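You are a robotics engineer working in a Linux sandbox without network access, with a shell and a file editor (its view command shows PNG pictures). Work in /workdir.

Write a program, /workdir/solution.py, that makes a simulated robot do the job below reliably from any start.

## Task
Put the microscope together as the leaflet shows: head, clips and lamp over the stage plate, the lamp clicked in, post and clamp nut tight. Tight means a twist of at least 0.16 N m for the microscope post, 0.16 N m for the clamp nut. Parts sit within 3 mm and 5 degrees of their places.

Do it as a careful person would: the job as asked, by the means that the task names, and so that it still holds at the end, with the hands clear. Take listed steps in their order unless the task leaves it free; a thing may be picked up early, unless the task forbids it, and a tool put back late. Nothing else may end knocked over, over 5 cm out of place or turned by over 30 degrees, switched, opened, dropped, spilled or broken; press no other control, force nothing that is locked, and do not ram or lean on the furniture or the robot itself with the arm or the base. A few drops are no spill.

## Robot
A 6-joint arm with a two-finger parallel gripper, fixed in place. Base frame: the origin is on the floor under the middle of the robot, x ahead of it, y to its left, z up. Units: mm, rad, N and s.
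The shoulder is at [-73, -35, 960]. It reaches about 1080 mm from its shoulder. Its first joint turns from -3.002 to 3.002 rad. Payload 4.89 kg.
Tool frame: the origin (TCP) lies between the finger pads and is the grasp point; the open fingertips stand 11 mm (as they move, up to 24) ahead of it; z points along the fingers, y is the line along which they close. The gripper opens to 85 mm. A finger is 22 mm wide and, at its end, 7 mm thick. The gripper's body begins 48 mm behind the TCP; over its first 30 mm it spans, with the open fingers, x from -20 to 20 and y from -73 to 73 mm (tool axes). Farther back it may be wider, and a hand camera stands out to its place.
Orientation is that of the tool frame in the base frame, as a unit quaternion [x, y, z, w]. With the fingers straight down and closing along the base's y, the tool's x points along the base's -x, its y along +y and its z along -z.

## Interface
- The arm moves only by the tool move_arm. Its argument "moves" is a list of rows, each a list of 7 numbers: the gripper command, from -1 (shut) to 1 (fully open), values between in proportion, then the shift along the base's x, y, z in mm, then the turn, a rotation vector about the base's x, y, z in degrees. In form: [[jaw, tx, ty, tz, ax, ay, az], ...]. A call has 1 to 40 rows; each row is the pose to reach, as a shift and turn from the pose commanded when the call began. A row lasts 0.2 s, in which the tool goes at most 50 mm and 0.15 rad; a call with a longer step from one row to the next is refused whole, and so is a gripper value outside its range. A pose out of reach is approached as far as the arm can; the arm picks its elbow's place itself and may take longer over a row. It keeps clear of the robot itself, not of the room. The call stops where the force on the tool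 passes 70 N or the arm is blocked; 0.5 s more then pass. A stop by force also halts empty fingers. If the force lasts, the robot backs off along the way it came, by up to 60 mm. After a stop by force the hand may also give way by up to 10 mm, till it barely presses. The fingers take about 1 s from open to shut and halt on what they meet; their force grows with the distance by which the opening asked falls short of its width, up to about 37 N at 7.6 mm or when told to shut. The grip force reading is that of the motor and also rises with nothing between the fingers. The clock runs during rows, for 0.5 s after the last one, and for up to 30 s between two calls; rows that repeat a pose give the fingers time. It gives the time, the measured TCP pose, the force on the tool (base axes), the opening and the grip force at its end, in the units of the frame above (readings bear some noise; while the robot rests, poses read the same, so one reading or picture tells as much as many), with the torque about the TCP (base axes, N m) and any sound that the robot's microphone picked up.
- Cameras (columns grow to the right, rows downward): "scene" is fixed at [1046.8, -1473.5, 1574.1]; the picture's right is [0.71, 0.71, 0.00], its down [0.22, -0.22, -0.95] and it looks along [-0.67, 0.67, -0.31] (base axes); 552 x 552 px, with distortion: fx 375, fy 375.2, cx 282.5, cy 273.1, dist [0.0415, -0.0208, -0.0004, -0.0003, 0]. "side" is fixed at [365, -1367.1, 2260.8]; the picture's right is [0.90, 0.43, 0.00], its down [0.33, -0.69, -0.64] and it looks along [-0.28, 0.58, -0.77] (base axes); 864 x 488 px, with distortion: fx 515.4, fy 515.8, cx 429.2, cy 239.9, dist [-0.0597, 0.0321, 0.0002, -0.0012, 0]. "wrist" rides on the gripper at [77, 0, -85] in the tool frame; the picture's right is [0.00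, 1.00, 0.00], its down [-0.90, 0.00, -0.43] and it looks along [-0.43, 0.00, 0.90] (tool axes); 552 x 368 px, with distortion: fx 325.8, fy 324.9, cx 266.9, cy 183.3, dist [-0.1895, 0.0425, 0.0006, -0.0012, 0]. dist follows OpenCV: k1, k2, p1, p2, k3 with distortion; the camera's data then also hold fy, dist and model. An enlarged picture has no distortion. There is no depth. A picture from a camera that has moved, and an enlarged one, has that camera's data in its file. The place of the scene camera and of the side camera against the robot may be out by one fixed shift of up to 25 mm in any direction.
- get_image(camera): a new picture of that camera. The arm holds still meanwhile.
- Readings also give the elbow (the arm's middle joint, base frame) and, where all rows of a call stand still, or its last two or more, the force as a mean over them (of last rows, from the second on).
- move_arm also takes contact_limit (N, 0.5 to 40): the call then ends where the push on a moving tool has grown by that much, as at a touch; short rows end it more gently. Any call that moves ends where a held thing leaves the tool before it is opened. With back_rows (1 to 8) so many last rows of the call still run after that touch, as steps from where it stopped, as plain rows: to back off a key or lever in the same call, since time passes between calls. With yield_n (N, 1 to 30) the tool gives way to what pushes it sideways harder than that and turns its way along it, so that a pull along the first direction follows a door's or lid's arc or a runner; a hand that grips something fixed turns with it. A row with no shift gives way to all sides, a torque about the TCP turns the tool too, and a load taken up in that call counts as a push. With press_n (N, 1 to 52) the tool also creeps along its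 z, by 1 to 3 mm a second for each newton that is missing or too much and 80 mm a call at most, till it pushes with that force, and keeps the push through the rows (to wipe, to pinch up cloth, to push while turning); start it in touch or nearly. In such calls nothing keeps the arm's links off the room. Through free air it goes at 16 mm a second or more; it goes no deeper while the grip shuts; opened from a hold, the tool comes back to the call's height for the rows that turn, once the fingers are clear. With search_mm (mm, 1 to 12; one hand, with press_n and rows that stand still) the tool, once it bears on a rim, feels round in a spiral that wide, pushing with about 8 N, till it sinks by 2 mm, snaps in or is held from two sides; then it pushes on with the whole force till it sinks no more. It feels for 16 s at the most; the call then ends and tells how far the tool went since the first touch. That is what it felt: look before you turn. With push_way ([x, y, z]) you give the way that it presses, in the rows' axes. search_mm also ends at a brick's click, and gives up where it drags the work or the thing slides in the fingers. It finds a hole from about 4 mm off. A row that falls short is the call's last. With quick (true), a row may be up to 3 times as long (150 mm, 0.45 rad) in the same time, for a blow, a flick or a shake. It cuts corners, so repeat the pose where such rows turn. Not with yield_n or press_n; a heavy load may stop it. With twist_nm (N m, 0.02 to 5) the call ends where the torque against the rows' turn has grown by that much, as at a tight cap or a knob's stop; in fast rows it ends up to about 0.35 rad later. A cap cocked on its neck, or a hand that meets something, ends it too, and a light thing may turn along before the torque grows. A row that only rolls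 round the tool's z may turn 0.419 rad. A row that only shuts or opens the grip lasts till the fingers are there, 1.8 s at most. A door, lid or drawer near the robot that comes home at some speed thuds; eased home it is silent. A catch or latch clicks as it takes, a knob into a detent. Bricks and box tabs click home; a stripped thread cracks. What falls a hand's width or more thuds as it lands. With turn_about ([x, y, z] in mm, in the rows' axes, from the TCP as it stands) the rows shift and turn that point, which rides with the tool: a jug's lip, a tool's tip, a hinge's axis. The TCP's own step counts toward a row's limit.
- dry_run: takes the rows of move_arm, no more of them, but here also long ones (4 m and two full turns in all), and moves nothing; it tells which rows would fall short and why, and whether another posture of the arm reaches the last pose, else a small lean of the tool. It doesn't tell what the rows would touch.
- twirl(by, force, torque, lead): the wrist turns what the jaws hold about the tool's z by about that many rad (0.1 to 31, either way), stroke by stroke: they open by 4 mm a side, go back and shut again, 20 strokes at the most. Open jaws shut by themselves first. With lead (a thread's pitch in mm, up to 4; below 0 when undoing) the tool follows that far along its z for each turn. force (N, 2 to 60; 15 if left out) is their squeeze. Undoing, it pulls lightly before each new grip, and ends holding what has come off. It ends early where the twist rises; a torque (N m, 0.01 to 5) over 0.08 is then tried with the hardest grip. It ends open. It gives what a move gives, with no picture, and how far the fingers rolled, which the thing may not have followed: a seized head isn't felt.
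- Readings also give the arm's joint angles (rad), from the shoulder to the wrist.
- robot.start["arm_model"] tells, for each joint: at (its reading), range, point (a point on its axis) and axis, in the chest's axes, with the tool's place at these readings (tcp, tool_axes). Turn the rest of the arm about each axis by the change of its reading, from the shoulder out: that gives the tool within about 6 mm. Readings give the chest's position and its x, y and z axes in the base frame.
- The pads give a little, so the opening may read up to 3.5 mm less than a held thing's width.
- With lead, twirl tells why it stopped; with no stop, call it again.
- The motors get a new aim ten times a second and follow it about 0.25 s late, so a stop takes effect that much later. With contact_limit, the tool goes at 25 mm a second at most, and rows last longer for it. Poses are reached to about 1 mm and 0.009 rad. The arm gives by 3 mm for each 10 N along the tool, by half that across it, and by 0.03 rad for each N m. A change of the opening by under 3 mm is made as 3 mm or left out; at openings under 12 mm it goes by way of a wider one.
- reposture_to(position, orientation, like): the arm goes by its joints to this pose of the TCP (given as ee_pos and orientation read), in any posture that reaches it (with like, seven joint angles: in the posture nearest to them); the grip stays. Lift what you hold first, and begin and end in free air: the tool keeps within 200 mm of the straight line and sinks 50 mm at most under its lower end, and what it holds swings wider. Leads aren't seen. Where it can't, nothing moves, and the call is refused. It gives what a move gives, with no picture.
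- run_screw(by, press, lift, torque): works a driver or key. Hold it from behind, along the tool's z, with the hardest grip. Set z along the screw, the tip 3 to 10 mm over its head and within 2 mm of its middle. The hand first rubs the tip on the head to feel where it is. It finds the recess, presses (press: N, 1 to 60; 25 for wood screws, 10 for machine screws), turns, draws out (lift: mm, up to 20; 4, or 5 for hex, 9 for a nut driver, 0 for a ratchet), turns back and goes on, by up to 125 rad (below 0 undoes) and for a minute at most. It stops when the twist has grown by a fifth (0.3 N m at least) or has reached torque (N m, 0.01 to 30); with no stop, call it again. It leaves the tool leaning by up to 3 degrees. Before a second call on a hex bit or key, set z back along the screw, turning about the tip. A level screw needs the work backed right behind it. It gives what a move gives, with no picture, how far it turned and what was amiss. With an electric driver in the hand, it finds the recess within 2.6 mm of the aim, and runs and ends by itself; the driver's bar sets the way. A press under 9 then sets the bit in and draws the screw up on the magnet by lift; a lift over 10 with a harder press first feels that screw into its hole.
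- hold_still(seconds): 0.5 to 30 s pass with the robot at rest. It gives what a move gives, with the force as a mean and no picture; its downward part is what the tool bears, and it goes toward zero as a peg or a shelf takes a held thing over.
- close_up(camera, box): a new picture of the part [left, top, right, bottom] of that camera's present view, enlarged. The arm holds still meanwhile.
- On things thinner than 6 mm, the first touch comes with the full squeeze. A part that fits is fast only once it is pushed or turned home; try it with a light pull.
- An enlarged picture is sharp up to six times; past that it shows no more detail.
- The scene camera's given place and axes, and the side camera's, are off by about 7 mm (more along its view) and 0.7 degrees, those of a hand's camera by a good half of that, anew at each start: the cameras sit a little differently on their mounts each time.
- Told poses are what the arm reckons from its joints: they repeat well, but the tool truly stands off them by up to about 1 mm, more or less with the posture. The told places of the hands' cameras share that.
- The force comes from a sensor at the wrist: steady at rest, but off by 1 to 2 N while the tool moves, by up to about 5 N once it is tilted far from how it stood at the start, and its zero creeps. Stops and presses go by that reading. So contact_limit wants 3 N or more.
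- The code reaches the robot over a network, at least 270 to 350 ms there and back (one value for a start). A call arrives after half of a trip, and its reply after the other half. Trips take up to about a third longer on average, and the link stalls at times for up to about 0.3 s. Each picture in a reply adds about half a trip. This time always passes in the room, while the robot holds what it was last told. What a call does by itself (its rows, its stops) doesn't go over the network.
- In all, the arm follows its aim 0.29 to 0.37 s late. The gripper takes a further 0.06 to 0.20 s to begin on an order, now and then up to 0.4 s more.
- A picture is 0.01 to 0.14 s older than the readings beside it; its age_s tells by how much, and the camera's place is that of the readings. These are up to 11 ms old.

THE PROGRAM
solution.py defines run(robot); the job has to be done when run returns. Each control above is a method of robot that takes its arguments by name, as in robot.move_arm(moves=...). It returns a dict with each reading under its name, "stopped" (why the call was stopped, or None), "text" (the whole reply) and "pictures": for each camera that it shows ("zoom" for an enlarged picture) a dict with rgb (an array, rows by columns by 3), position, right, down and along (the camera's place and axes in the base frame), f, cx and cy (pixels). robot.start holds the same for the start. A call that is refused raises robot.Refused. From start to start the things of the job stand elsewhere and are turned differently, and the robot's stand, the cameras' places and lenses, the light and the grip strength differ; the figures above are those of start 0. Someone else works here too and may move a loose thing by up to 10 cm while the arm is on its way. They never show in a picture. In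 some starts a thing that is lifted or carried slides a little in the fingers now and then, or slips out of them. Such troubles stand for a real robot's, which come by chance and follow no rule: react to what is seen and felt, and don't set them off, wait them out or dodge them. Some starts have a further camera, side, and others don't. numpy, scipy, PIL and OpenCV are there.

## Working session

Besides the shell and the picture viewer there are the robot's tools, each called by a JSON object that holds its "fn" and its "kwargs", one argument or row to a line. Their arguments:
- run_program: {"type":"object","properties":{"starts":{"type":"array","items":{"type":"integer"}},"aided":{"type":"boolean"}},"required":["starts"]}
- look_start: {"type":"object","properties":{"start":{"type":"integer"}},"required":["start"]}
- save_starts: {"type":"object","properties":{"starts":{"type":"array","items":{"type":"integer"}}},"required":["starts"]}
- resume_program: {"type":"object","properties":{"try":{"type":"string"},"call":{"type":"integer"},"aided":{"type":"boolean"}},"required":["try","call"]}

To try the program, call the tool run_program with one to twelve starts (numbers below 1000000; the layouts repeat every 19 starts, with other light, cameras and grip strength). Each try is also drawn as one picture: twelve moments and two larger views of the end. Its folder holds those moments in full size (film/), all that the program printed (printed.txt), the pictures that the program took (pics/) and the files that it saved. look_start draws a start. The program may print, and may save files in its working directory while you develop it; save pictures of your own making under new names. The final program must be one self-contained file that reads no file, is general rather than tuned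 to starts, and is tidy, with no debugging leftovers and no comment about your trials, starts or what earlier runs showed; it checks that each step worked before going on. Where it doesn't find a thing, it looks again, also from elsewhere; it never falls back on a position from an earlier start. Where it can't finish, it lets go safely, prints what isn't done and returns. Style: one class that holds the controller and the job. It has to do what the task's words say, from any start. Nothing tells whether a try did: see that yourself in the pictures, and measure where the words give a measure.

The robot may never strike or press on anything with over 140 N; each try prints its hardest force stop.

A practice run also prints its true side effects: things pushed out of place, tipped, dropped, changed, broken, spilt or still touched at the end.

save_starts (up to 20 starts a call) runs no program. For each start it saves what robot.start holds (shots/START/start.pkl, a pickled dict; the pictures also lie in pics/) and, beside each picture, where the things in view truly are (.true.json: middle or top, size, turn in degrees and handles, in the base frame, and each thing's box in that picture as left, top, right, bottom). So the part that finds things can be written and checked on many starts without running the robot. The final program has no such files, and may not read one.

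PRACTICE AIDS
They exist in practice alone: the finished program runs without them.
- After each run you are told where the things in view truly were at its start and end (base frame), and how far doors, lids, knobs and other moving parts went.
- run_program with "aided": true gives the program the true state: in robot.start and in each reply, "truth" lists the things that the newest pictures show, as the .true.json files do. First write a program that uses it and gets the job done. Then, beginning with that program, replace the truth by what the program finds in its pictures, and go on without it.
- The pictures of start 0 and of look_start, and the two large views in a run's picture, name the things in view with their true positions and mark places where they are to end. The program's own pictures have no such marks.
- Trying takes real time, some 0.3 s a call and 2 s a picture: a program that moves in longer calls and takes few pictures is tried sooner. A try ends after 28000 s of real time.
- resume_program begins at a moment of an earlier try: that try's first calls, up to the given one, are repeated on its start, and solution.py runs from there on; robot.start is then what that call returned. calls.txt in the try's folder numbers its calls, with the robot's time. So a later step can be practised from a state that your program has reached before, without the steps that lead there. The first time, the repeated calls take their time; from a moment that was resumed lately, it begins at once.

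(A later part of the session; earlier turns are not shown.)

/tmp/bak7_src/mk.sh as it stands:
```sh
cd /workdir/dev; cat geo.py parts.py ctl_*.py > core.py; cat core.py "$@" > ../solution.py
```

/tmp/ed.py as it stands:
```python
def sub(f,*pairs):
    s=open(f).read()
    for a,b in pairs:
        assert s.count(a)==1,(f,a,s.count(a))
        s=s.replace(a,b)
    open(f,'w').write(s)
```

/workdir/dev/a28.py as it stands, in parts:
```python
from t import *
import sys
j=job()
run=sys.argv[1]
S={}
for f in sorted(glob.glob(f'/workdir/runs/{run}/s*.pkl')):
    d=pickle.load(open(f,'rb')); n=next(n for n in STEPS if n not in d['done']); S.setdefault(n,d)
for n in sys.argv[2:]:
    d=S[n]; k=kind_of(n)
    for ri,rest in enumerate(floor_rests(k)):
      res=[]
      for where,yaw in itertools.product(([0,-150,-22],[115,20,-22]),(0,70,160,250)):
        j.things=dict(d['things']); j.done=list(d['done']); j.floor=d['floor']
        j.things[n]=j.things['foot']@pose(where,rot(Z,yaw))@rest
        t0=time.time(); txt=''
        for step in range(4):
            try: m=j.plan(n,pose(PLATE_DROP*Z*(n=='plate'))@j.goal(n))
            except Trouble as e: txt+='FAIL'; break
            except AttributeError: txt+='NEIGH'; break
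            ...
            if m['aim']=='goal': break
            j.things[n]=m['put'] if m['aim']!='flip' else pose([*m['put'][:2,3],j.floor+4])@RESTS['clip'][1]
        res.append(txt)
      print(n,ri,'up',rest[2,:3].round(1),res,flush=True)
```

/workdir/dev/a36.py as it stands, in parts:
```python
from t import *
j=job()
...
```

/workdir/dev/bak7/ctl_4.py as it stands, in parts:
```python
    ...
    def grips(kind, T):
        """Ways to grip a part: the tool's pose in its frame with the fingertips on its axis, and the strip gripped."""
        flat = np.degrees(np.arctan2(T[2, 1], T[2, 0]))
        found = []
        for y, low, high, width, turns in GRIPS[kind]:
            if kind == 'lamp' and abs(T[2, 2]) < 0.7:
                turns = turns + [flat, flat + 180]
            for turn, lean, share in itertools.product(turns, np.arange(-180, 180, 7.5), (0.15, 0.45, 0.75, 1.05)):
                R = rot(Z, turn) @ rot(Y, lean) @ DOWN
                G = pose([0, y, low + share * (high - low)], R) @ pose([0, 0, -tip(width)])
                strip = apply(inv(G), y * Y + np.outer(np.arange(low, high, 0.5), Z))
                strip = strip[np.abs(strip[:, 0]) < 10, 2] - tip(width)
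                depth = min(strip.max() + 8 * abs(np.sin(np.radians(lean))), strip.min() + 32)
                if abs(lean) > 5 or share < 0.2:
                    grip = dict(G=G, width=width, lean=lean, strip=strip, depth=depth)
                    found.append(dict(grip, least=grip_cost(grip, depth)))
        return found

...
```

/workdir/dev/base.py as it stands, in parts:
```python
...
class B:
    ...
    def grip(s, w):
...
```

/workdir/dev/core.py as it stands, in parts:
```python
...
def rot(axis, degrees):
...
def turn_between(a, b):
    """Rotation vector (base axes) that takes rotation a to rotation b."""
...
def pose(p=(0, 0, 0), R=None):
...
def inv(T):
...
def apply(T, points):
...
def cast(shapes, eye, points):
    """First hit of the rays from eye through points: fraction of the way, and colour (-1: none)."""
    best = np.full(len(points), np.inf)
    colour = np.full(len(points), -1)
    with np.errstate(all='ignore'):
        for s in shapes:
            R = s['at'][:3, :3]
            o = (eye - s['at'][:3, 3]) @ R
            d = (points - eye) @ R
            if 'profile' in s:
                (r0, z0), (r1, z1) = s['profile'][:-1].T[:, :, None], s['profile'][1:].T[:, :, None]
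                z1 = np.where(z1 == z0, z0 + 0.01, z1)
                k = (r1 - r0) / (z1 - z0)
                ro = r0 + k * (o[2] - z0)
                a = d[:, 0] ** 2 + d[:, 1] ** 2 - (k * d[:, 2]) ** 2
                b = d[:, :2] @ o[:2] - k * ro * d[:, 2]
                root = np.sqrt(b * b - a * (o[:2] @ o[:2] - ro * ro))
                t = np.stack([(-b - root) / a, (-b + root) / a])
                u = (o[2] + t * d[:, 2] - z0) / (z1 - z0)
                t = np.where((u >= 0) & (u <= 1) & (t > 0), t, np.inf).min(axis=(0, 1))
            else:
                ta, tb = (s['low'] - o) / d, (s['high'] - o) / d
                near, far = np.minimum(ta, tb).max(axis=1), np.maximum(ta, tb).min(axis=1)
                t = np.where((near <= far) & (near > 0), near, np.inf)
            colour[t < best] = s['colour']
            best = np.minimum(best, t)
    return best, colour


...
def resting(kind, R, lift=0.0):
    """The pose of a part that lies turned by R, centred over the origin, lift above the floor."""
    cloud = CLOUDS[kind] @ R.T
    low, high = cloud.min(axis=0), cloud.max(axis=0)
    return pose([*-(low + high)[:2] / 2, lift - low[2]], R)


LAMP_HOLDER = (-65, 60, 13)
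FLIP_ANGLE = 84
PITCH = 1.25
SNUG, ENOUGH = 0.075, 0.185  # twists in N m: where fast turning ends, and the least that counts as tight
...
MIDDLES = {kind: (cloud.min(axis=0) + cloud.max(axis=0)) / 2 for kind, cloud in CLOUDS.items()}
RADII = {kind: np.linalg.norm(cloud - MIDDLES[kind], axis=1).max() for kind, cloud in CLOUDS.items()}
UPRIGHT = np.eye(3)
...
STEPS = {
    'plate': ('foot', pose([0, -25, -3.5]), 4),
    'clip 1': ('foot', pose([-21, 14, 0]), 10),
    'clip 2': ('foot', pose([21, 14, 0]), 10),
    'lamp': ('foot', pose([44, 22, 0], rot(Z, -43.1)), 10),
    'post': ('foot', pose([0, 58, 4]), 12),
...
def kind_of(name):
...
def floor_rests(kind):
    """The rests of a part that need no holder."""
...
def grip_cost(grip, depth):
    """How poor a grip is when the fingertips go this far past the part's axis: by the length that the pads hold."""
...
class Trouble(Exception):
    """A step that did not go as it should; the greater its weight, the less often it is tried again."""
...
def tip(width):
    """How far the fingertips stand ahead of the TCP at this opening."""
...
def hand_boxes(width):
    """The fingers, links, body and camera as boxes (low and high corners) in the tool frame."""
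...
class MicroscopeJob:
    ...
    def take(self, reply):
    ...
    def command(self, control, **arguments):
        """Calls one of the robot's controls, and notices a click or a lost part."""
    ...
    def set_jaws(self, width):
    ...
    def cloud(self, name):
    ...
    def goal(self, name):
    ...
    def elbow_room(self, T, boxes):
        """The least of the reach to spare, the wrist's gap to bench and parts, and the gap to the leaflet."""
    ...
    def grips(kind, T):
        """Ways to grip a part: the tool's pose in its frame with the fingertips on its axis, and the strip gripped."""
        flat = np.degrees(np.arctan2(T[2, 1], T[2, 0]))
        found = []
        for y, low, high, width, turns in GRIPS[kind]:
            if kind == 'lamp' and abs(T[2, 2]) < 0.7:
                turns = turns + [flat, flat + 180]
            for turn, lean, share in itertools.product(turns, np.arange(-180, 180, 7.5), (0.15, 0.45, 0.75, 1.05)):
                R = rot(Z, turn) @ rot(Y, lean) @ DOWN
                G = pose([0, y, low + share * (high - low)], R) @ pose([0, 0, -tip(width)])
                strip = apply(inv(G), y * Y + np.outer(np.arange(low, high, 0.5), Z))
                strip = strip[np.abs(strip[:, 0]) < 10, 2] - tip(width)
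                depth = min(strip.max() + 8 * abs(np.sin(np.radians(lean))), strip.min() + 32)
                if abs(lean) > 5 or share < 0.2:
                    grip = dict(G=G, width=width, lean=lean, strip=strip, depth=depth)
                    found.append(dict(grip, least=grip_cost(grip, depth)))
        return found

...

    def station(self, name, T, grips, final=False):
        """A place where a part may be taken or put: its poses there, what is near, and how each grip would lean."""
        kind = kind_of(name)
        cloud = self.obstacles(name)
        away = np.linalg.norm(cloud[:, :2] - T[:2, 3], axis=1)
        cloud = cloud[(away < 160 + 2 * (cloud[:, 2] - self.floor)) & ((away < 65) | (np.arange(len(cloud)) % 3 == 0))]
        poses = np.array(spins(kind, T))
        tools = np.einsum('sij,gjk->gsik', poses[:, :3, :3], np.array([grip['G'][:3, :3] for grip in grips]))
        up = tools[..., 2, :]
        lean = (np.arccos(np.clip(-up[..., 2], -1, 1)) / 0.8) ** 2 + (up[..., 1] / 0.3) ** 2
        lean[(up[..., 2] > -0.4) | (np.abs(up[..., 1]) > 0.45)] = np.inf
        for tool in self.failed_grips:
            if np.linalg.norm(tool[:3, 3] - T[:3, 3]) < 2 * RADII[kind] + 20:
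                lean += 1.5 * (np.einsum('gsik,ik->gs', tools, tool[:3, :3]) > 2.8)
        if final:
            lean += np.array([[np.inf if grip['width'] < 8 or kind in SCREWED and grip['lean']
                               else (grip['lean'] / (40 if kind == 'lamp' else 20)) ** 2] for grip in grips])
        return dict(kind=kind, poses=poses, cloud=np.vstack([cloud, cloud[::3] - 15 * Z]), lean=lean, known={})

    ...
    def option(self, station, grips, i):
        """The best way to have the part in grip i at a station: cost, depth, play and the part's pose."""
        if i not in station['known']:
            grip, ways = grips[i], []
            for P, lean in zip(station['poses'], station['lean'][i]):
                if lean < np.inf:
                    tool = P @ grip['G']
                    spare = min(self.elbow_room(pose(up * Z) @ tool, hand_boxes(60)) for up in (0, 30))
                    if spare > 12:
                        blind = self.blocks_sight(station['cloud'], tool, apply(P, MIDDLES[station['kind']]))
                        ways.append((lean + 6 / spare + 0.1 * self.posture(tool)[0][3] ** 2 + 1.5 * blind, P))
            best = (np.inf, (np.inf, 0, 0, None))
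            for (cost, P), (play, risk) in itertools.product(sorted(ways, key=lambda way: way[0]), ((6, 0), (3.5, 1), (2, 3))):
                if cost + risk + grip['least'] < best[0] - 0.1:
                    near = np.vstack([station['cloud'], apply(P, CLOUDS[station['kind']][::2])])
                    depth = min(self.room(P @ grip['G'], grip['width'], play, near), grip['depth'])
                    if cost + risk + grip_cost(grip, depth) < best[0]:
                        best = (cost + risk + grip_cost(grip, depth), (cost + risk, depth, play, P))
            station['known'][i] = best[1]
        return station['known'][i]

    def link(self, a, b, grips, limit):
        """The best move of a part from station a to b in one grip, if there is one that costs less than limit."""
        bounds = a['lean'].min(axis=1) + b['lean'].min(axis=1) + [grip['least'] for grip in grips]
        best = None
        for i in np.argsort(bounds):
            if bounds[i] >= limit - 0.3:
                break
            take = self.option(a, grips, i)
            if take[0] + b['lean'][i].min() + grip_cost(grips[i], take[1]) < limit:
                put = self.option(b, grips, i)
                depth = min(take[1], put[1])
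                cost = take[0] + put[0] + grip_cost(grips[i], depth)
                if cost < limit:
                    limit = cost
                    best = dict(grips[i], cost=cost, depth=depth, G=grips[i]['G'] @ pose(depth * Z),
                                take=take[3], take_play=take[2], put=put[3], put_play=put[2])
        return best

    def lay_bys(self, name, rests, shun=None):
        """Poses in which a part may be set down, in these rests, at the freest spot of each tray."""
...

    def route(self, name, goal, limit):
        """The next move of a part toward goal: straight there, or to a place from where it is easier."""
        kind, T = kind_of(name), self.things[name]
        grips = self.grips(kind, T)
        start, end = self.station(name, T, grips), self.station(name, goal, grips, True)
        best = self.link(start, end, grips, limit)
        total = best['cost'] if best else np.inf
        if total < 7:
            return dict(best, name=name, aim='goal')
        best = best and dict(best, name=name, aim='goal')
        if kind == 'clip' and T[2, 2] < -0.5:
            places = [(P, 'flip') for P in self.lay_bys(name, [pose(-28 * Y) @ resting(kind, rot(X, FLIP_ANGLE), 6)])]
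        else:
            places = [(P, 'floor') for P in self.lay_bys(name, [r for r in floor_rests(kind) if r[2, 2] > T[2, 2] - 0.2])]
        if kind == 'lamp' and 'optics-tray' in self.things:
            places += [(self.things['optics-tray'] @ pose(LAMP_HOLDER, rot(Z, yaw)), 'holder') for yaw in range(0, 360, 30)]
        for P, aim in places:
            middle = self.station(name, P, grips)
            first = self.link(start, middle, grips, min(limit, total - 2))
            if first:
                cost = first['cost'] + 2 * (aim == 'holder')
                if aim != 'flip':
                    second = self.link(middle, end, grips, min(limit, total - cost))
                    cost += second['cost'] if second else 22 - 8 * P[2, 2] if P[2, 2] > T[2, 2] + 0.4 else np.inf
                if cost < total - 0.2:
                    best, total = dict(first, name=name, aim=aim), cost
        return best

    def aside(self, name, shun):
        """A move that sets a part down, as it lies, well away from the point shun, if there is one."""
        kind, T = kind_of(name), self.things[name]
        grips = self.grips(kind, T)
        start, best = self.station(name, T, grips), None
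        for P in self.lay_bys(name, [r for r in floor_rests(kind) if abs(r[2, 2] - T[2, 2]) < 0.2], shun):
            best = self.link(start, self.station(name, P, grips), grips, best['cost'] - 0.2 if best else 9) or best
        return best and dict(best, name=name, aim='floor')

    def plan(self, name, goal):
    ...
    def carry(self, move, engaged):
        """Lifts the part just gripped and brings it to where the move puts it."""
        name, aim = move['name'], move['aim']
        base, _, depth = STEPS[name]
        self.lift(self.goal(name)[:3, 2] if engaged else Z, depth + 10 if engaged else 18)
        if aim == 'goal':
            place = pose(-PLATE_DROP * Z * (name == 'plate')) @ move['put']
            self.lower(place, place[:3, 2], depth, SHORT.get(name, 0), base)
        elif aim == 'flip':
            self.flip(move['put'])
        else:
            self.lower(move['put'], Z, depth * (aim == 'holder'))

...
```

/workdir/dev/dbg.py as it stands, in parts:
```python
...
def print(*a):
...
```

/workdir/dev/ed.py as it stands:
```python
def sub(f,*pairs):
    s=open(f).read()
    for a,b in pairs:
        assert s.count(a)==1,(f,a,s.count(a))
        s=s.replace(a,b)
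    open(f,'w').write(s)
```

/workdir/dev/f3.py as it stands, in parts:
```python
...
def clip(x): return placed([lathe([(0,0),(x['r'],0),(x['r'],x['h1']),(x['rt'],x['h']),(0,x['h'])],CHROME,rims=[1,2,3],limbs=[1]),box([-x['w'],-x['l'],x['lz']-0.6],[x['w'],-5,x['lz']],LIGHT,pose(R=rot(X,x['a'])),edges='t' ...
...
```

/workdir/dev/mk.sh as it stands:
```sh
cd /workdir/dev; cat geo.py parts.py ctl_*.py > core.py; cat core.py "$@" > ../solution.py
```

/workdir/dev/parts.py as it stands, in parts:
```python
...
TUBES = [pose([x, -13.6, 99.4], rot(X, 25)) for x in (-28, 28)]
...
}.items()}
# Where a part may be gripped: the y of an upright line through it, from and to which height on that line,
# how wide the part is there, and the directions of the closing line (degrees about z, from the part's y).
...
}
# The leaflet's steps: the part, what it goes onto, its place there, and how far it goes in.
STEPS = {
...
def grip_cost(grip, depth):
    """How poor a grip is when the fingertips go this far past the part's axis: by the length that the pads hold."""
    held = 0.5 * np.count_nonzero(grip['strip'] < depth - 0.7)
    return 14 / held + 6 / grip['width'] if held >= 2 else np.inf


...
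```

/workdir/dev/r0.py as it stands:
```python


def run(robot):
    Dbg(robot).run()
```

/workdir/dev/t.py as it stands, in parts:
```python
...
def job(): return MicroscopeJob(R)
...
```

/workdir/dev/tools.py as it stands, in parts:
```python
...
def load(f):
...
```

```bash
cd /workdir/dev; cat > p1.py <<'EOF'
from ed import sub
s=open('ctl_4.py').read()
a=s.index("    def route(self"); b=s.index("    def aside(self")
new='''    def ends(self, name, goal):
        """Where the way of a part ends for now: at goal or, for a clip that lies badly, where it is turned over."""
        upright = self.things[name][2, 2]
        if kind_of(name) != 'clip' or upright > 0.5:
            return [(goal, 'goal')]
        if upright < -0.5:
            return [(P, 'flip') for P in self.lay_bys(name, [pose(-28 * Y) @ resting('clip', rot(X, FLIP_ANGLE), 6)])]
        return [(P, 'floor') for P in self.lay_bys(name, [resting('clip', rot(Y, way * TOPPLE_ANGLE)) for way in (1, -1)])]

    def stopovers(self, name):
        """Where a part may be set down on its way, no less upright than it is."""
        rests = [rest for rest in floor_rests(kind_of(name)) if rest[2, 2] > self.things[name][2, 2] - 0.2]
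        places = [(P, 'floor') for P in self.lay_bys(name, rests)]
        if name == 'lamp' and 'optics-tray' in self.things:
            places += [(self.things['optics-tray'] @ pose(LAMP_HOLDER, rot(Z, yaw)), 'holder') for yaw in range(0, 360, 30)]
        return places

    def route(self, name, goal, limit):
        """The first move of the shortest way for a part toward goal, in moves that each cost less than limit."""
        grips = self.grips(kind_of(name), self.things[name])
        ends = [self.station(name, P, grips, aim) for P, aim in self.ends(name, goal)]
        reached = [(0.0, self.station(name, self.things[name], grips), None)]
        best, total = None, np.inf
        for count in range(4):
            if count == 1:
                unreached = [self.station(name, P, grips, aim) for P, aim in self.stopovers(name)]
            if count:
                before, reached = sorted(reached, key=lambda way: way[0]), []
                for (cost, a, first), b in itertools.product(before, unreached):
                    move = not b['reached'] and self.link(a, b, grips, min(limit, total - 2))
                    if move:
                        b['reached'] = True
                        reached.append((cost + move['cost'] + 2 * (b['aim'] == 'holder'), b, first or move))
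            for (cost, a, first), end in itertools.product(reached, ends):
                move = self.link(a, end, grips, min(limit, total - cost - 0.2))
                if move:
                    best, total = first or move, cost + move['cost']
            if total < (np.inf if count else 7):
                break
        return best

'''
open('ctl_4.py','w').write(s[:a]+new+s[b:])
sub('ctl_4.py',
("def station(self, name, T, grips, final=False):","def station(self, name, T, grips, aim='floor'):"),
("        if final:\n","        if aim == 'goal':\n"),
("        return dict(kind=kind, poses=poses, cloud=np.vstack([cloud, cloud[::3] - 15 * Z]), lean=lean, known={})",
 "        shifts = [0 * Z, 30 * Z] + [-36 * T[:3, 2] - 6 * Z] * (aim == 'flip')\n"
 "        return dict(name=name, aim=aim, poses=poses, shifts=shifts, cloud=np.vstack([cloud, cloud[::3] - 15 * Z]),\n"
 "                    lean=lean, known={}, reached=False)"),
("grip, ways = grips[i], []","grip, kind, ways = grips[i], kind_of(station['name']), []"),
("min(self.elbow_room(pose(up * Z) @ tool, hand_boxes(60)) for up in (0, 30))","min(self.elbow_room(pose(shift) @ tool, hand_boxes(60)) for shift in station['shifts'])"),
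("MIDDLES[station['kind']]","MIDDLES[kind]"),("CLOUDS[station['kind']]","CLOUDS[kind]"),
("best = dict(grips[i], cost=cost, depth=depth, G=grips[i]['G'] @ pose(depth * Z),\n                                take=take[3], take_play=take[2], put=put[3], put_play=put[2])",
 "best = dict(grips[i], name=b['name'], aim=b['aim'], cost=cost, G=grips[i]['G'] @ pose(depth * Z),\n                                depth=depth, take=take[3], take_play=take[2], put=put[3], put_play=put[2])"),
("        return best and dict(best, name=name, aim='floor')\n","        return best\n"),
("""            for turn, lean, share in itertools.product(turns, np.arange(-180, 180, 7.5), (0.15, 0.45, 0.75, 1.05)):
""","""            heights = [low + share * (high - low) for share in (0.15, 0.45, 0.75, 1.05)] + [high + 4]
            for turn, lean, height in itertools.product(turns, np.arange(-180, 180, 7.5), heights):
"""),
("pose([0, y, low + share * (high - low)], R)","pose([0, y, height], R)"),
("if abs(lean) > 5 or share < 0.2:","if abs(lean) > 5 or height == heights[0]:"),
)
sub('parts.py',("FLIP_ANGLE = 84\n","FLIP_ANGLE = 84  # the tilt at which an overturned clip is brought down to be righted\nTOPPLE_ANGLE = 145  # the tilt from which a clip that lay on its side falls onto its knob\n"))
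EOF
python p1.py; sh mk.sh dbg.py r0.py; python -c "
from core import *
T=resting('clip', rot(X, FLIP_ANGLE), 6); print(T[:3,2], (T[:3,:3]@rot(X,-FLIP_ANGLE))[:,1])"; python a36.py; sed -i "s/j.things\[n\]=m\['put'\] if m\['aim'\]!='flip' else pose(\[\*m\['put'\]\[:2,3\],j.floor+4\])@RESTS\['clip'\]\[1\]/j.things[n]=m['put'] if m['aim']!='flip' else pose([*m['put'][:2,3],j.floor+4])@RESTS['clip'][1]\n            if k=='clip' and -0.9<j.things[n][2,2]<-0.7: j.things[n]=pose([*m['put'][:2,3],j.floor+4],rot(Z,np.degrees(np.arctan2(m['put'][1,1],m['put'][0,1]))+90))@RESTS['clip'][2]/; s/range(4):/range(7):/; s/res.append(txt)/res.append(txt+' %.0fs'%(time.time()-t0))/" a28.py; (timeout 550 python a28.py 041_start136 "clip 1" lamp > o1.txt 2>&1 &  timeout 550 python a28.py 041_start136 nut "eyepiece 1" > o2.txt 2>&1; wait); cat o1.txt o2.txt
```

```text
[ 0.         -0.9945219   0.10452846] [ 0.00000000e+00  1.00000000e+00 -5.74818322e-18]
0.9172523021697998 flip 4.5291401878970845
84 [ 50.8  753.55 801.48] 56 66
80 [ 47.45 755.49 801.27] 53 63
76 [ 44.14 757.4  800.85] 51 61
72 [ 40.88 759.28 800.22] 48 58
68 [ 37.7  761.11 799.38] 46 56
64 [ 34.61 762.9  798.33] 43 53
60 [ 31.62 764.62 797.09] 41 51
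56 [ 28.75 766.28 795.65] 39 49
52 [ 26.01 767.86 794.03] 37 47
48 [ 23.42 769.36 792.22] 35 45
44 [ 22.44 769.93 792.15] 51 61
40 [ 21.8  770.3  791.73] 67 77
36 [ 21.49 770.48 790.94] 83 93
32 [ 21.5  770.47 789.79] 99 109
28 [ 21.82 770.29 788.26] 115 125
24 [ 22.43 769.93 786.36] 131 123
20 [ 23.31 769.42 784.1 ] 147 117
16 [ 22.27 770.02 781.94] 147 115
clip 1 0 up [0.  0.3 1. ] ['go3 0s', 'go3 0s', 'go4 0s', 'go3 0s', 'go3 0s', 'go3 0s', 'go4 0s', 'go3 0s']
clip 1 1 up [ 0.   0.2 -1. ] ['fl4go3 1s', 'fl4go3 1s', 'fl4go3 1s', 'fl4go3 1s', 'fl6fl4go3 4s', 'fl3fl4go3 5s', 'fl6fl4go4 5s', 'FAIL 9s']
clip 1 2 up [-1.  0.  0.] ['FAIL 6s', 'FAIL 5s', 'FAIL 5s', 'FAIL 6s', 'FAIL 9s', 'FAIL 5s', 'FAIL 8s', 'FAIL 8s']
clip 1 3 up [1. 0. 0.] ['FAIL 7s', 'FAIL 7s', 'FAIL 7s', 'FAIL 6s', 'FAIL 8s', 'FAIL 8s', 'FAIL 9s', 'FAIL 9s']
lamp 0 up [-1.   0.1  0. ] ['ho4go1 8s', 'ho5go1 7s', 'ho4go1 9s', 'ho4go1 8s', 'fl4ho5go1 18s', 'fl4ho5go1 21s', 'fl1ho5go1 19s', 'ho6go1 7s']
lamp 1 up [1.  0.1 0. ] ['go5 0s', 'go5 0s', 'go5 0s', 'fl2go5 8s', 'fl2go5 7s', 'FAIL 9s', 'fl8go5 15s', 'fl3go5 5s']
nut 0 up [0. 0. 1.] ['go1 0s', 'go1 0s', 'go1 0s', 'go1 0s', 'go2 0s', 'go2 0s', 'go2 0s', 'go2 0s']
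nut 1 up [ 0.  0. -1.] ['fl3fl5go2 7s', 'fl3fl5go2 7s', 'fl3fl5go2 7s', 'fl3fl5go2 8s', 'fl2fl3fl5go2 16s', 'fl2fl3fl5go2 16s', 'fl2fl3fl5go2 16s', 'fl2fl3fl5go2 16s']
nut 2 up [0. 1. 0.] ['fl4go2 2s', 'fl4go2 3s', 'fl1fl5go2 5s', 'fl4go2 3s', 'fl1fl4go2 5s', 'fl2fl4go2 5s', 'fl1fl5go2 5s', 'fl2fl5go2 5s']
eyepiece 1 0 up [0. 0. 1.] ['go1 0s', 'go1 0s', 'go1 0s', 'go1 0s', 'go1 0s', 'go1 0s', 'go1 0s', 'go1 0s']
eyepiece 1 1 up [ 0.  0. -1.] ['fl3go6 4s', 'fl3go6 4s', 'fl3go6 4s', 'fl3go6 4s', 'fl4go6 5s', 'fl4go6 5s', 'fl4go6 6s', 'fl4go6 6s']
eyepiece 1 2 up [0. 1. 0.] ['fl4go1 2s', 'go6 0s', 'fl1go6 4s', 'fl3go1 2s', 'fl6go6 3s', 'fl4go1 2s', 'fl1go6 3s', 'fl2go6 4s']
```

```bash
cd /workdir/dev; cat > a37.py <<'EOF'
from t import *
import sys
j=job()
S={}
for f in sorted(glob.glob(f'/workdir/runs/041_start136/s*.pkl')):
    d=pickle.load(open(f,'rb')); n=next(n for n in STEPS if n not in d['done']); S.setdefault(n,d)
n=sys.argv[1]; k=kind_of(n); d=S[n]
j.things=dict(d['things']); j.done=list(d['done']); j.floor=d['floor']
for ri,rest in enumerate(floor_rests(k)+[resting('clip',rot(Y,a)) for a in (145,130) if k=='clip']):
    tab={}
    for yaw in (0,90,180,270):
        T=j.things[n]=j.things['foot']@pose([0,-200,-22],rot(Z,yaw))@rest
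        grips=j.grips(k,T); st=j.station(n,T,grips)
        for i,g in enumerate(grips):
            if st['lean'][i].min()<np.inf:
                o=j.option(st,grips,i); c=o[0]+grip_cost(g,o[1])
                if c<12:
                    key=(round(g['width']), 'x' if abs(g['G'][0,1])>.7 else 'y', round(np.degrees(np.arctan2(-g['G'][0,2]-g['G'][1,2],-g['G'][2,2]))))
                    tab[key]=min(tab.get(key,99),c)
    print(ri,rest[2,:3].round(2),' '.join(f'{a}{b}{l}:{c:.0f}' for (a,b,l),c in sorted(tab.items())))
EOF
python a37.py "clip 1"; python a37.py head; python a37.py arm
```

```text
0 [0.   0.28 0.96] 12x-45:4 12x-38:3 12x-30:3 12x-23:2 12x-15:2 12x-8:2 12x-7:2 12x0:2 12x7:2 12x8:2 12x15:2 12x23:2 12x30:2 12x38:2 12x45:2 12x53:2 12x60:3 12x68:3 12x75:3 12y-38:10 12y-37:9 12y-30:7 12y-23:6 12y-22:5 12y-15:4 12y-7:4 12y0:4 12y7:4 12y15:4 12y22:5 12y23:5 12y30:5 12y37:7 12y38:7
1 [ 0.    0.21 -0.98] 12x-180:2 12x-172:2 12x-165:3 12x-158:3 12x-150:4 12x-142:5 12x-135:6 12x-128:8 12x105:7 12x112:4 12x120:4 12x128:3 12x135:3 12x142:2 12x150:2 12x158:2 12x165:2 12x172:2 12x180:2
2 [-1.  0.  0.] 12y-90:6 12y-82:6
3 [1. 0. 0.] 12y82:6 12y90:6 12y98:6
4 [-0.57  0.   -0.82] 
5 [-0.77  0.   -0.64] 
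0 [0. 0. 1.] 50y-60:3 50y-23:9 50y-22:9 50y-15:3 50y-7:2 50y0:1 50y7:2 50y15:3 50y22:9 50y23:9 50y60:3
1 [ 0. -1.  0.] 45x-150:3 45x-142:2 45x-135:2 45x-128:2 45x-120:1 45x-112:1 45x-105:1 45x-98:1 45x-90:1 45x-82:1 45x-75:1 45x-68:2 45x-60:7
2 [0.   1.   0.03] 45x60:7 45x68:2 45x75:1 45x82:1 45x90:1 45x98:1 45x105:1 45x112:1 45x120:1 45x128:2 45x135:2 45x142:2 45x150:3
3 [ 0.   -0.83 -0.55] 45x-180:3 45x-172:2 45x-165:2 45x-158:1 45x-150:1 45x-142:1 45x-135:1 45x-128:1 45x-120:1 45x-112:1 45x-105:1 45x-98:1 45x-90:2 45x-82:2 45x-75:2 45x-68:4 45x172:3 45x180:2
4 [ 0.    0.42 -0.91] 45x-180:1 45x-172:1 45x-165:2 45x-158:2 45x-150:2 45x-142:3 45x90:3 45x98:3 45x105:2 45x112:2 45x120:1 45x128:1 45x135:1 45x142:1 45x150:1 45x158:1 45x165:1 45x172:1 45x180:1 50y-180:3 50y-172:3 50y-165:3 50y-158:3 50y-150:4 50y-142:4 50y-135:4 50y-128:4 50y-120:5 50y120:5 50y128:4 50y135:4 50y142:4 50y150:4 50y158:3 50y165:3 50y172:3 50y180:3
5 [-1.  0.  0.] 50y-150:3 50y-142:2 50y-135:2 50y-128:2 50y-120:1 50y-112:1 50y-105:1 50y-98:1 50y-90:1 50y-82:1 50y-75:1 50y-68:1 50y-60:2
6 [1. 0. 0.] 50y60:2 50y68:1 50y75:1 50y82:1 50y90:1 50y98:1 50y105:1 50y112:1 50y120:1 50y128:2 50y135:2 50y142:2 50y150:3
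7 [-0.89  0.    0.46] 50y-128:3 50y-120:2 50y-112:2 50y-105:2 50y-98:2 50y-90:1 50y-82:1 50y-75:1 50y-68:1 50y-60:1 50y-23:11 50y-22:11 50y-15:5 50y-7:3 50y0:3
8 [0.89 0.   0.46] 50y0:3 50y7:3 50y15:4 50y22:10 50y23:10 50y60:1 50y68:1 50y75:1 50y82:1 50y90:1 50y98:2 50y105:2 50y112:2 50y120:2 50y128:3
0 [0. 0. 1.] 67y-60:4 67y-53:4 67y-52:3 67y-45:3 67y-38:3 67y-37:3 67y-30:3 67y-23:2 67y-22:2 67y-15:2 67y-7:2 67y0:1 67y7:2 67y15:2 67y22:2 67y23:2 67y30:2 67y37:3 67y38:3 67y45:3 67y52:4 67y53:3 67y60:4
1 [-1.  0.  0.] 67y-98:4 67y-90:3 67y-82:2 67y-75:3 67y-68:3 67y-60:2 67y-53:3 67y-52:3 67y-45:3 67y-38:4 67y-37:7 67y-30:4
2 [1. 0. 0.] 67y30:4 67y37:3 67y38:7 67y45:3 67y52:3 67y53:3 67y60:2 67y68:3 67y75:3 67y82:2 67y90:3 67y98:4
3 [ 0.  0. -1.] 
```

```bash
cd /workdir/dev; python - <<'EOF'
from ed import sub
sub('ctl_4.py',("""        return [(P, 'floor') for P in self.lay_bys(name, [resting('clip', rot(Y, way * TOPPLE_ANGLE)) for way in (1, -1)])]
""","""        toppling = [resting('clip', rot(Y, way * TOPPLE_ANGLE), 12) for way in (1, -1)]
        return [(P, 'floor') for P in self.lay_bys(name, toppling)]
"""))
EOF
sh mk.sh dbg.py r0.py; sed -i "s/rot(Y,a)) for a in (145,130)/rot(Y,a),l) for a,l in ((145,12),(145,9),(140,8))/" a37.py; python a37.py "clip 1" | tail -3;  (timeout 560 python a28.py 041_start136 "clip 1" post plate > o1.txt 2>&1 &  timeout 560 python a28.py 041_start136 arm head > o2.txt 2>&1; wait); cat o1.txt o2.txt; for r in 031_start64 041_start138 041_start136 041_start137 021_start39; do grep -B3 -A3 "slipped out" /workdir/runs/$r/log.txt | cut -c1-170; done
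```

```text
4 [-0.57  0.   -0.82] 12y-82:8
5 [-0.57  0.   -0.82] 
6 [-0.64  0.   -0.77] 
clip 1 0 up [0.  0.3 1. ] ['go3 0s', 'go3 0s', 'go4 0s', 'go3 0s', 'go3 0s', 'go3 0s', 'go4 0s', 'go3 0s']
clip 1 1 up [ 0.   0.2 -1. ] ['fl4go3 1s', 'fl4go3 1s', 'fl4go3 1s', 'fl4go3 1s', 'fl6fl4go3 5s', 'fl3fl4go3 6s', 'fl6fl4go4 6s', 'FAIL 10s']
clip 1 2 up [-1.  0.  0.] ['fl11fl5fl4go4 11s', 'fl11fl5fl4go4 10s', 'fl11fl5fl4go4 10s', 'fl12fl5fl4go4 11s', 'FAIL 10s', 'FAIL 6s', 'FAIL 9s', 'FAIL 9s']
clip 1 3 up [1. 0. 0.] ['fl11fl6fl4go4 9s', 'fl10fl7fl4go4 9s', 'fl10fl7fl4go4 9s', 'fl10fl6fl4go4 9s', 'FAIL 10s', 'FAIL 9s', 'FAIL 10s', 'FAIL 9s']
post 0 up [0. 0. 1.] ['go1 0s', 'go1 0s', 'go1 0s', 'go1 0s', 'go1 0s', 'go1 0s', 'go1 0s', 'go1 0s']
post 1 up [0. 1. 0.] ['fl3go1 1s', 'fl3go1 1s', 'fl3go1 1s', 'fl3go1 1s', 'NEIGH 4s', 'fl4go1 2s', 'fl5go1 1s', 'NEIGH 3s']
plate 0 up [0. 0. 1.] ['go4 1s', 'go4 1s', 'go4 1s', 'go4 1s', 'FAIL 18s', 'FAIL 16s', 'FAIL 17s', 'FAIL 16s']
arm 0 up [0. 0. 1.] ['go2 0s', 'go2 0s', 'go2 0s', 'go2 0s', 'go2 0s', 'go5 0s', 'go2 0s', 'go2 0s']
arm 1 up [-1.  0.  0.] ['fl3fl4go2 3s', 'fl3fl4go2 3s', 'fl4go2 2s', 'fl5go2 2s', 'fl3fl4go2 3s', 'fl4fl4go2 3s', 'fl3fl4go2 3s', 'fl7go2 1s']
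arm 2 up [1. 0. 0.] ['fl3fl4go2 3s', 'fl4go2 2s', 'fl5go2 1s', 'fl4go2 2s', 'fl3fl4go2 3s', 'FAIL 7s', 'fl4fl4go2 3s', 'fl4go2 2s']
arm 3 up [ 0.  0. -1.] ['FAIL 3s', 'FAIL 3s', 'FAIL 3s', 'FAIL 3s', 'FAIL 5s', 'FAIL 7s', 'FAIL 4s', 'FAIL 8s']
head 0 up [0. 0. 1.] ['go2 0s', 'go1 0s', 'go2 0s', 'go1 0s', 'go2 0s', 'go1 0s', 'go2 0s', 'go1 0s']
head 1 up [ 0. -1.  0.] ['FAIL 8s', 'FAIL 8s', 'FAIL 7s', 'FAIL 8s', 'FAIL 11s', 'FAIL 20s', 'FAIL 22s', 'FAIL 24s']
head 2 up [0. 1. 0.] ['FAIL 8s', 'FAIL 8s', 'FAIL 8s', 'FAIL 8s', 'FAIL 22s', 'FAIL 24s', 'FAIL 11s', 'FAIL 19s']
head 3 up [ 0.  -0.8 -0.6] ['FAIL 8s', 'FAIL 8s', 'FAIL 9s', 'FAIL 9s', 'FAIL 14s', 'FAIL 13s', 'FAIL 25s', 'FAIL 25s']
head 4 up [ 0.   0.4 -0.9] ['fl7go4 6s', 'fl7go4 5s', 'fl7go4 5s', 'fl1fl7go4 15s', 'fl7go4 5s', 'fl6fl1go3 12s', 'fl1fl7go4 14s', 'fl5fl1go4 14s']
head 5 up [-1.  0.  0.] ['fl2go3 4s', 'fl1go3 3s', 'fl1go3 3s', 'fl1go3 4s', 'fl2go3 4s', 'fl1go3 4s', 'fl2go3 4s', 'fl1go3 4s']
head 6 up [1. 0. 0.] ['fl1go3 4s', 'fl1go4 4s', 'fl1go4 4s', 'fl1go3 4s', 'fl2go3 4s', 'fl1go4 4s', 'fl1go4 4s', 'fl1go3 4s']
[240] down arm 0.00 [ 0.7 -0.6  0.5] [-0.1 -0.3  0.2] F=[-0.8 -0.4 -0.4]
[242] shut arm 0.77 [ 0.3 -0.2 -0.2] [-0.2 -0.  -0.3] w=67.0
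   [244] w=15.2 F=[-0.6 -0.3 -0.4] stopped in row 5: the held thing left the tool; the commanded pose is now the measured one
arm: it slipped out of the fingers
[249] foot foot 0.97 [-0.1  0.6 -0. ] [-0.   0.  -0.1] at [357.5 626.  758.2] tilt 0
[255] search arm 0.49  at [128.2 849.4 763. ] tilt 0
[259] measure arm 0.73 [0.1 0.4 0.2] [-0.   0.2  0.1] at [128.7 849.6 763.2] tilt 0
[238] down arm 0.00 [-0.2  1.  -0.5] [0.1 0.1 0.2] F=[ 0.1  0.3 -0.2]
[240] shut arm 0.75 [ 0.2 -0.3 -0.2] [-0.2 -0.1 -0. ] w=66.8
   [242] w=0.0 F=[ 0.2  0.3 -0.2] heard: thud | stopped in row 5: the held thing left the tool; the commanded pose is now the measured one
arm: it slipped out of the fingers
[247] foot foot 0.95 [ 0.1 -0.1  0. ] [-0.  0. -0.] at [322.4 660.6 758.9] tilt 0
[253] search arm 0.42  at [ 89.9 892.6 764.1] tilt 0
[257] measure arm 0.69 [-0.2 -0.  -0.4] [-0.1  0.1  0.1] at [ 89.8 892.7 763.8] tilt 0
--
[261] down arm 0.00 [ 0.  -0.8  0. ] [-0.3  0.2 -0.1] F=[0.5 0.  0.2]
[263] shut arm 0.74 [-0.3  0.1 -0.2] [ 0.2 -0.6  0. ] w=66.8
   [265] w=4.3 F=[-0.4  0.4 -0.1] heard: thud | stopped in row 10: the held thing left the tool; the commanded pose is now the measured one
arm: it slipped out of the fingers
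[270] foot foot 0.96 [ 0.2 -0.2 -0. ] [-0.  0.  0.] at [322.5 660.5 758.9] tilt 0
[276] search arm 0.43  at [105.1 889.3 763.8] tilt 0
[280] measure arm 0.67 [-0.1  0.2 -0.4] [0.  0.1 0.1] at [105.3 889.5 763.4] tilt 0
[398] down eyepiece 1 0.00 [0.3 0.4 0.1] [ 0.1  0.  -0.3] F=[-0.1 -0.2  1.4]
[400] shut eyepiece 1 0.73 [-0.4 -0.3  0.7] [-0.   0.1 -0. ] w=28.8
   [402] w=0.0 F=[-0.6 -0.6  0.8] heard: thud, thud | stopped in row 8: the held thing left the tool; the commanded pose is now the measured one
eyepiece 1: it slipped out of the fingers
[407] foot foot 0.96 [ 0.1  0.6 -0. ] [-0.  0. -0.] at [357.5 555.5 758.7] tilt 0
[413] search eyepiece 1 0.39  at [514.3 361.  757. ] tilt 88
[417] measure eyepiece 1 0.60 [-1.4  4.2 -0.2] [3.  0.1 0.5] at [513.  360.6 760. ] tilt 91
[145] down lamp 0.00 [ 0.1  0.5 -0. ] [ 0.2 -0.2  0.1] F=[0.4 1.  0.3]
[147] shut lamp 0.68 [ 0.4  0.3 -0.2] [-0.  -0.5 -0.8] w=17.6
   [149] w=0.0 F=[ 0.3  1.1 -0.3] heard: thud | stopped in row 19: the held thing left the tool; the commanded pose is now the measured one
lamp: it slipped out of the fingers
[154] foot foot 0.93 [-0.2  0.7 -0. ] [-0.  0. -0.] at [357.2 626.5 758.2] tilt 0
[160] search lamp 0.25  at [257.7 614.1 768.4] tilt 92
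[170] measure lamp 0.75 [0.5 0.4 0.1] [ -0.6   1.9 -83.9] at [268.3 616.7 760. ] tilt 90
[533] down eyepiece 2 0.00 [-0.1  0.1 -0.1] [-0.4  0.1  0.2] F=[ 0.5  0.2 -0.5]
[535] shut eyepiece 2 0.91 [-0.4  0.4 -0.1] [ 0.1 -0.   0.2] w=28.5
   [537] w=0.0 F=[ 0.6 -0.1 -0.5] heard: thud, thud | stopped in row 8: the held thing left the tool; the commanded pose is now the measured one
eyepiece 2: it slipped out of the fingers
[544] search eyepiece 2 none
[550] search eyepiece 2 0.28  at [276.4 533.2 757.8] tilt 93
[554] measure eyepiece 2 0.71 [1.2 7.4 1. ] [ 7.1 -5.6  0.5] at [276.2 531.9 762.4] tilt 100
```

```bash
cd /workdir/dev; python - <<'EOF'
from ed import sub
s=open('parts.py').read()
a=s.index("# Where a part may be gripped"); b=s.index("# The leaflet's steps")
s=s[:a]+'''# Where a part may be gripped: a frame on the part, from and to which height on that frame's z,
# how wide the part is there, and the directions of the closing line (degrees about z, from the frame's y).
GRIPS = {
    'plate': [(pose(), 0.5, 7, 58, [0])],
    'clip': [(pose(), 0, 12, 12, [90, 270]), (pose(), 4, 12, 12, [0, 180])],
    'lamp': [(pose(), 0, 24.8, 18, [90, 270, 6, -6, 174, 186]), (pose(), 30.5, 43, 5.4, [6, -6, 174, 186])],
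    'post': [(pose(), 85, 118, 20, [0]), (pose(), 35, 70, 26, [0])],
    'ring': [(pose(), 0.5, 11.5, 36, [0])],
    'arm': [(pose(-15.4 * Y), 27, 40, 66.8, [0, 180])],
    'nut': [(pose(), 1, 15, 30, [0])],
    'head': [(pose(), 42, 69, 50, [0, 180]), (pose(), 4, 27, 45.4, [90, 270])]
    + [(tube, -24, -1, 29, [90, 270]) for tube in TUBES],
    'eyepiece': [(pose(), 22, 42, 28.6, [0])],
}
'''+s[b:]
open('parts.py','w').write(s)
sub('parts.py',("14 / held + 6 / grip['width'] if","14 / held + 6 / grip['width'] + grip['off_centre'] / 10 if"),("TOPPLE_ANGLE = 145","TOPPLE_ANGLE = 153"))
sub('ctl_4.py',("for y, low, high, width, turns in GRIPS[kind]:","for frame, low, high, width, turns in GRIPS[kind]:"),
("G = pose([0, y, height], R) @ pose([0, 0, -tip(width)])","G = frame @ pose(height * Z, R) @ pose(-tip(width) * Z)"),
("apply(inv(G), y * Y + np.outer(","apply(inv(G) @ frame, np.outer("),
("strip=strip, depth=depth)","strip=strip, depth=depth, off_centre=abs(frame[0, 3]))"),
("TOPPLE_ANGLE), 12)","TOPPLE_ANGLE), 15)"),("+ [high + 4]","+ [high + 5]"))
EOF
sh mk.sh dbg.py r0.py; sed -i "s/((145,12),(145,9),(140,8))/((153,15),(153,17),(153,13))/" a37.py; python a37.py "clip 1" | tail -5; sed -i 's/-0.9<j.things\[n\]\[2,2\]<-0.7/-0.93<j.things[n][2,2]<-0.7/' a28.py; sed 's/(\[0,-150,-22\],\[115,20,-22\])/([0,-150,-22],)/' a28.py > a28b.py;  (timeout 560 python a28b.py 041_start136 "clip 1"  > o1.txt 2>&1 &  timeout 560 python a28b.py 041_start136 head > o2.txt 2>&1; wait); cat o1.txt o2.txt
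```

```text
2 [-1.  0.  0.] 12y-98:6 12y-90:7 12y-82:4
3 [1. 0. 0.] 12y82:4 12y90:5 12y98:4 12y105:6
4 [-0.45  0.   -0.89] 12y-98:8 12y-90:9
5 [-0.45  0.   -0.89] 12y-98:8 12y-90:9
6 [-0.45  0.   -0.89] 12y-98:8
clip 1 0 up [0.  0.3 1. ] ['go3 0s', 'go3 0s', 'go4 0s', 'go3 0s']
clip 1 1 up [ 0.   0.2 -1. ] ['fl4go3 1s', 'fl4go3 1s', 'fl4go3 1s', 'fl4go3 1s']
clip 1 2 up [-1.  0.  0.] ['fl11fl5fl4go4 13s', 'fl11fl5fl4go4 13s', 'fl11fl5fl4go4 13s', 'fl12fl5fl4go4 11s']
clip 1 3 up [1. 0. 0.] ['fl8fl7fl4go4 10s', 'fl9fl7fl4go4 10s', 'fl8fl7fl4go4 10s', 'fl8fl7fl4go4 10s']
head 0 up [0. 0. 1.] ['go2 0s', 'go1 0s', 'go2 0s', 'go1 0s']
head 1 up [ 0. -1.  0.] ['fl1go6 3s', 'go6 0s', 'go7 0s', 'go6 0s']
head 2 up [0. 1. 0.] ['fl7go1 4s', 'fl6go1 5s', 'fl1fl6go1 10s', 'fl6go1 5s']
head 3 up [ 0.  -0.8 -0.6] ['fl2go6 4s', 'fl2go6 4s', 'fl2go6 4s', 'fl2go6 3s']
head 4 up [ 0.   0.4 -0.9] ['fl7go4 5s', 'fl7go4 5s', 'fl7go4 5s', 'fl5go6 4s']
head 5 up [-1.  0.  0.] ['fl2go3 4s', 'fl1go3 4s', 'fl1go3 4s', 'fl1go3 4s']
head 6 up [1. 0. 0.] ['fl1go3 4s', 'fl1go4 4s', 'fl1go4 4s', 'fl1go3 4s']
head 7 up [-0.9  0.   0.5] ['go3 0s', 'fl1go3 3s', 'go3 0s', 'go4 0s']
head 8 up [0.9 0.  0.5] ['go3 0s', 'go4 0s', 'go4 0s', 'fl3go1 3s']
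```

```bash
cd /workdir/dev; cat > r10.py <<'EOF'


class Drop(Dbg):
    """Test rig: lets go of each listed part once, somewhere on its way."""
    def arm_drops(s, names):
        s.todrop = list(names); s.seed = int(abs(s.lens['f']) * 1000 + abs(s.tool[0, 3]) * 10 + s.robot.n); return s
    def follow(s, way, settle=2, **o):
        if s.held in s.todrop and not o and len(way) > 7 and settle == 1:
            name = s.held; s.todrop.remove(name); s.seed += 1
            k = int(np.random.default_rng(s.seed).integers(3, min(len(way) - 2, 22)))
            wide = float(np.clip((s.width + 8) / 42.5 - 1, -0.5, 1))
            rows = [[s.jaw if i < k else wide, *(T[:3, 3] - s.tool[:3, 3]), *np.degrees(turn_between(s.tool, T))] for i, T in enumerate(way[:k + 3])]
            s.held = None
            s.command(s.robot.move_arm, moves=[[float(v) for v in r] for r in rows])
            s.last_seen[name] = apply(s.tool @ s.grasp, MIDDLES[kind_of(name)]); del s.things[name]
            print(f'[{s.robot.n}] DROP {name} row {k}/{len(way)} at {s.last_seen[name]}')
            s.set_jaws(max(60, s.held_width + 10))
            raise Trouble('dropped on purpose')
        return super().follow(way, settle, **o)
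    def install(s, name):
        try: return super().install(name)
        except Trouble as e:
            if name in ('plate', 'clip 1', 'clip 2', 'lamp', 'ring', 'nut', 'eyepiece 1'):
                print('GIVEN UP', name, e); s.doubtful.append(name); s.done.append(name)
                s.things.setdefault(name, s.goal(name)); return 0, 0
            raise


def run(robot):
    Drop(robot).arm_drops(['plate', 'clip 1', 'clip 2', 'lamp', 'post', 'ring', 'arm', 'nut', 'head', 'eyepiece 1']).run()
EOF
sh mk.sh dbg.py r10.py
```

```text
(no output)
```

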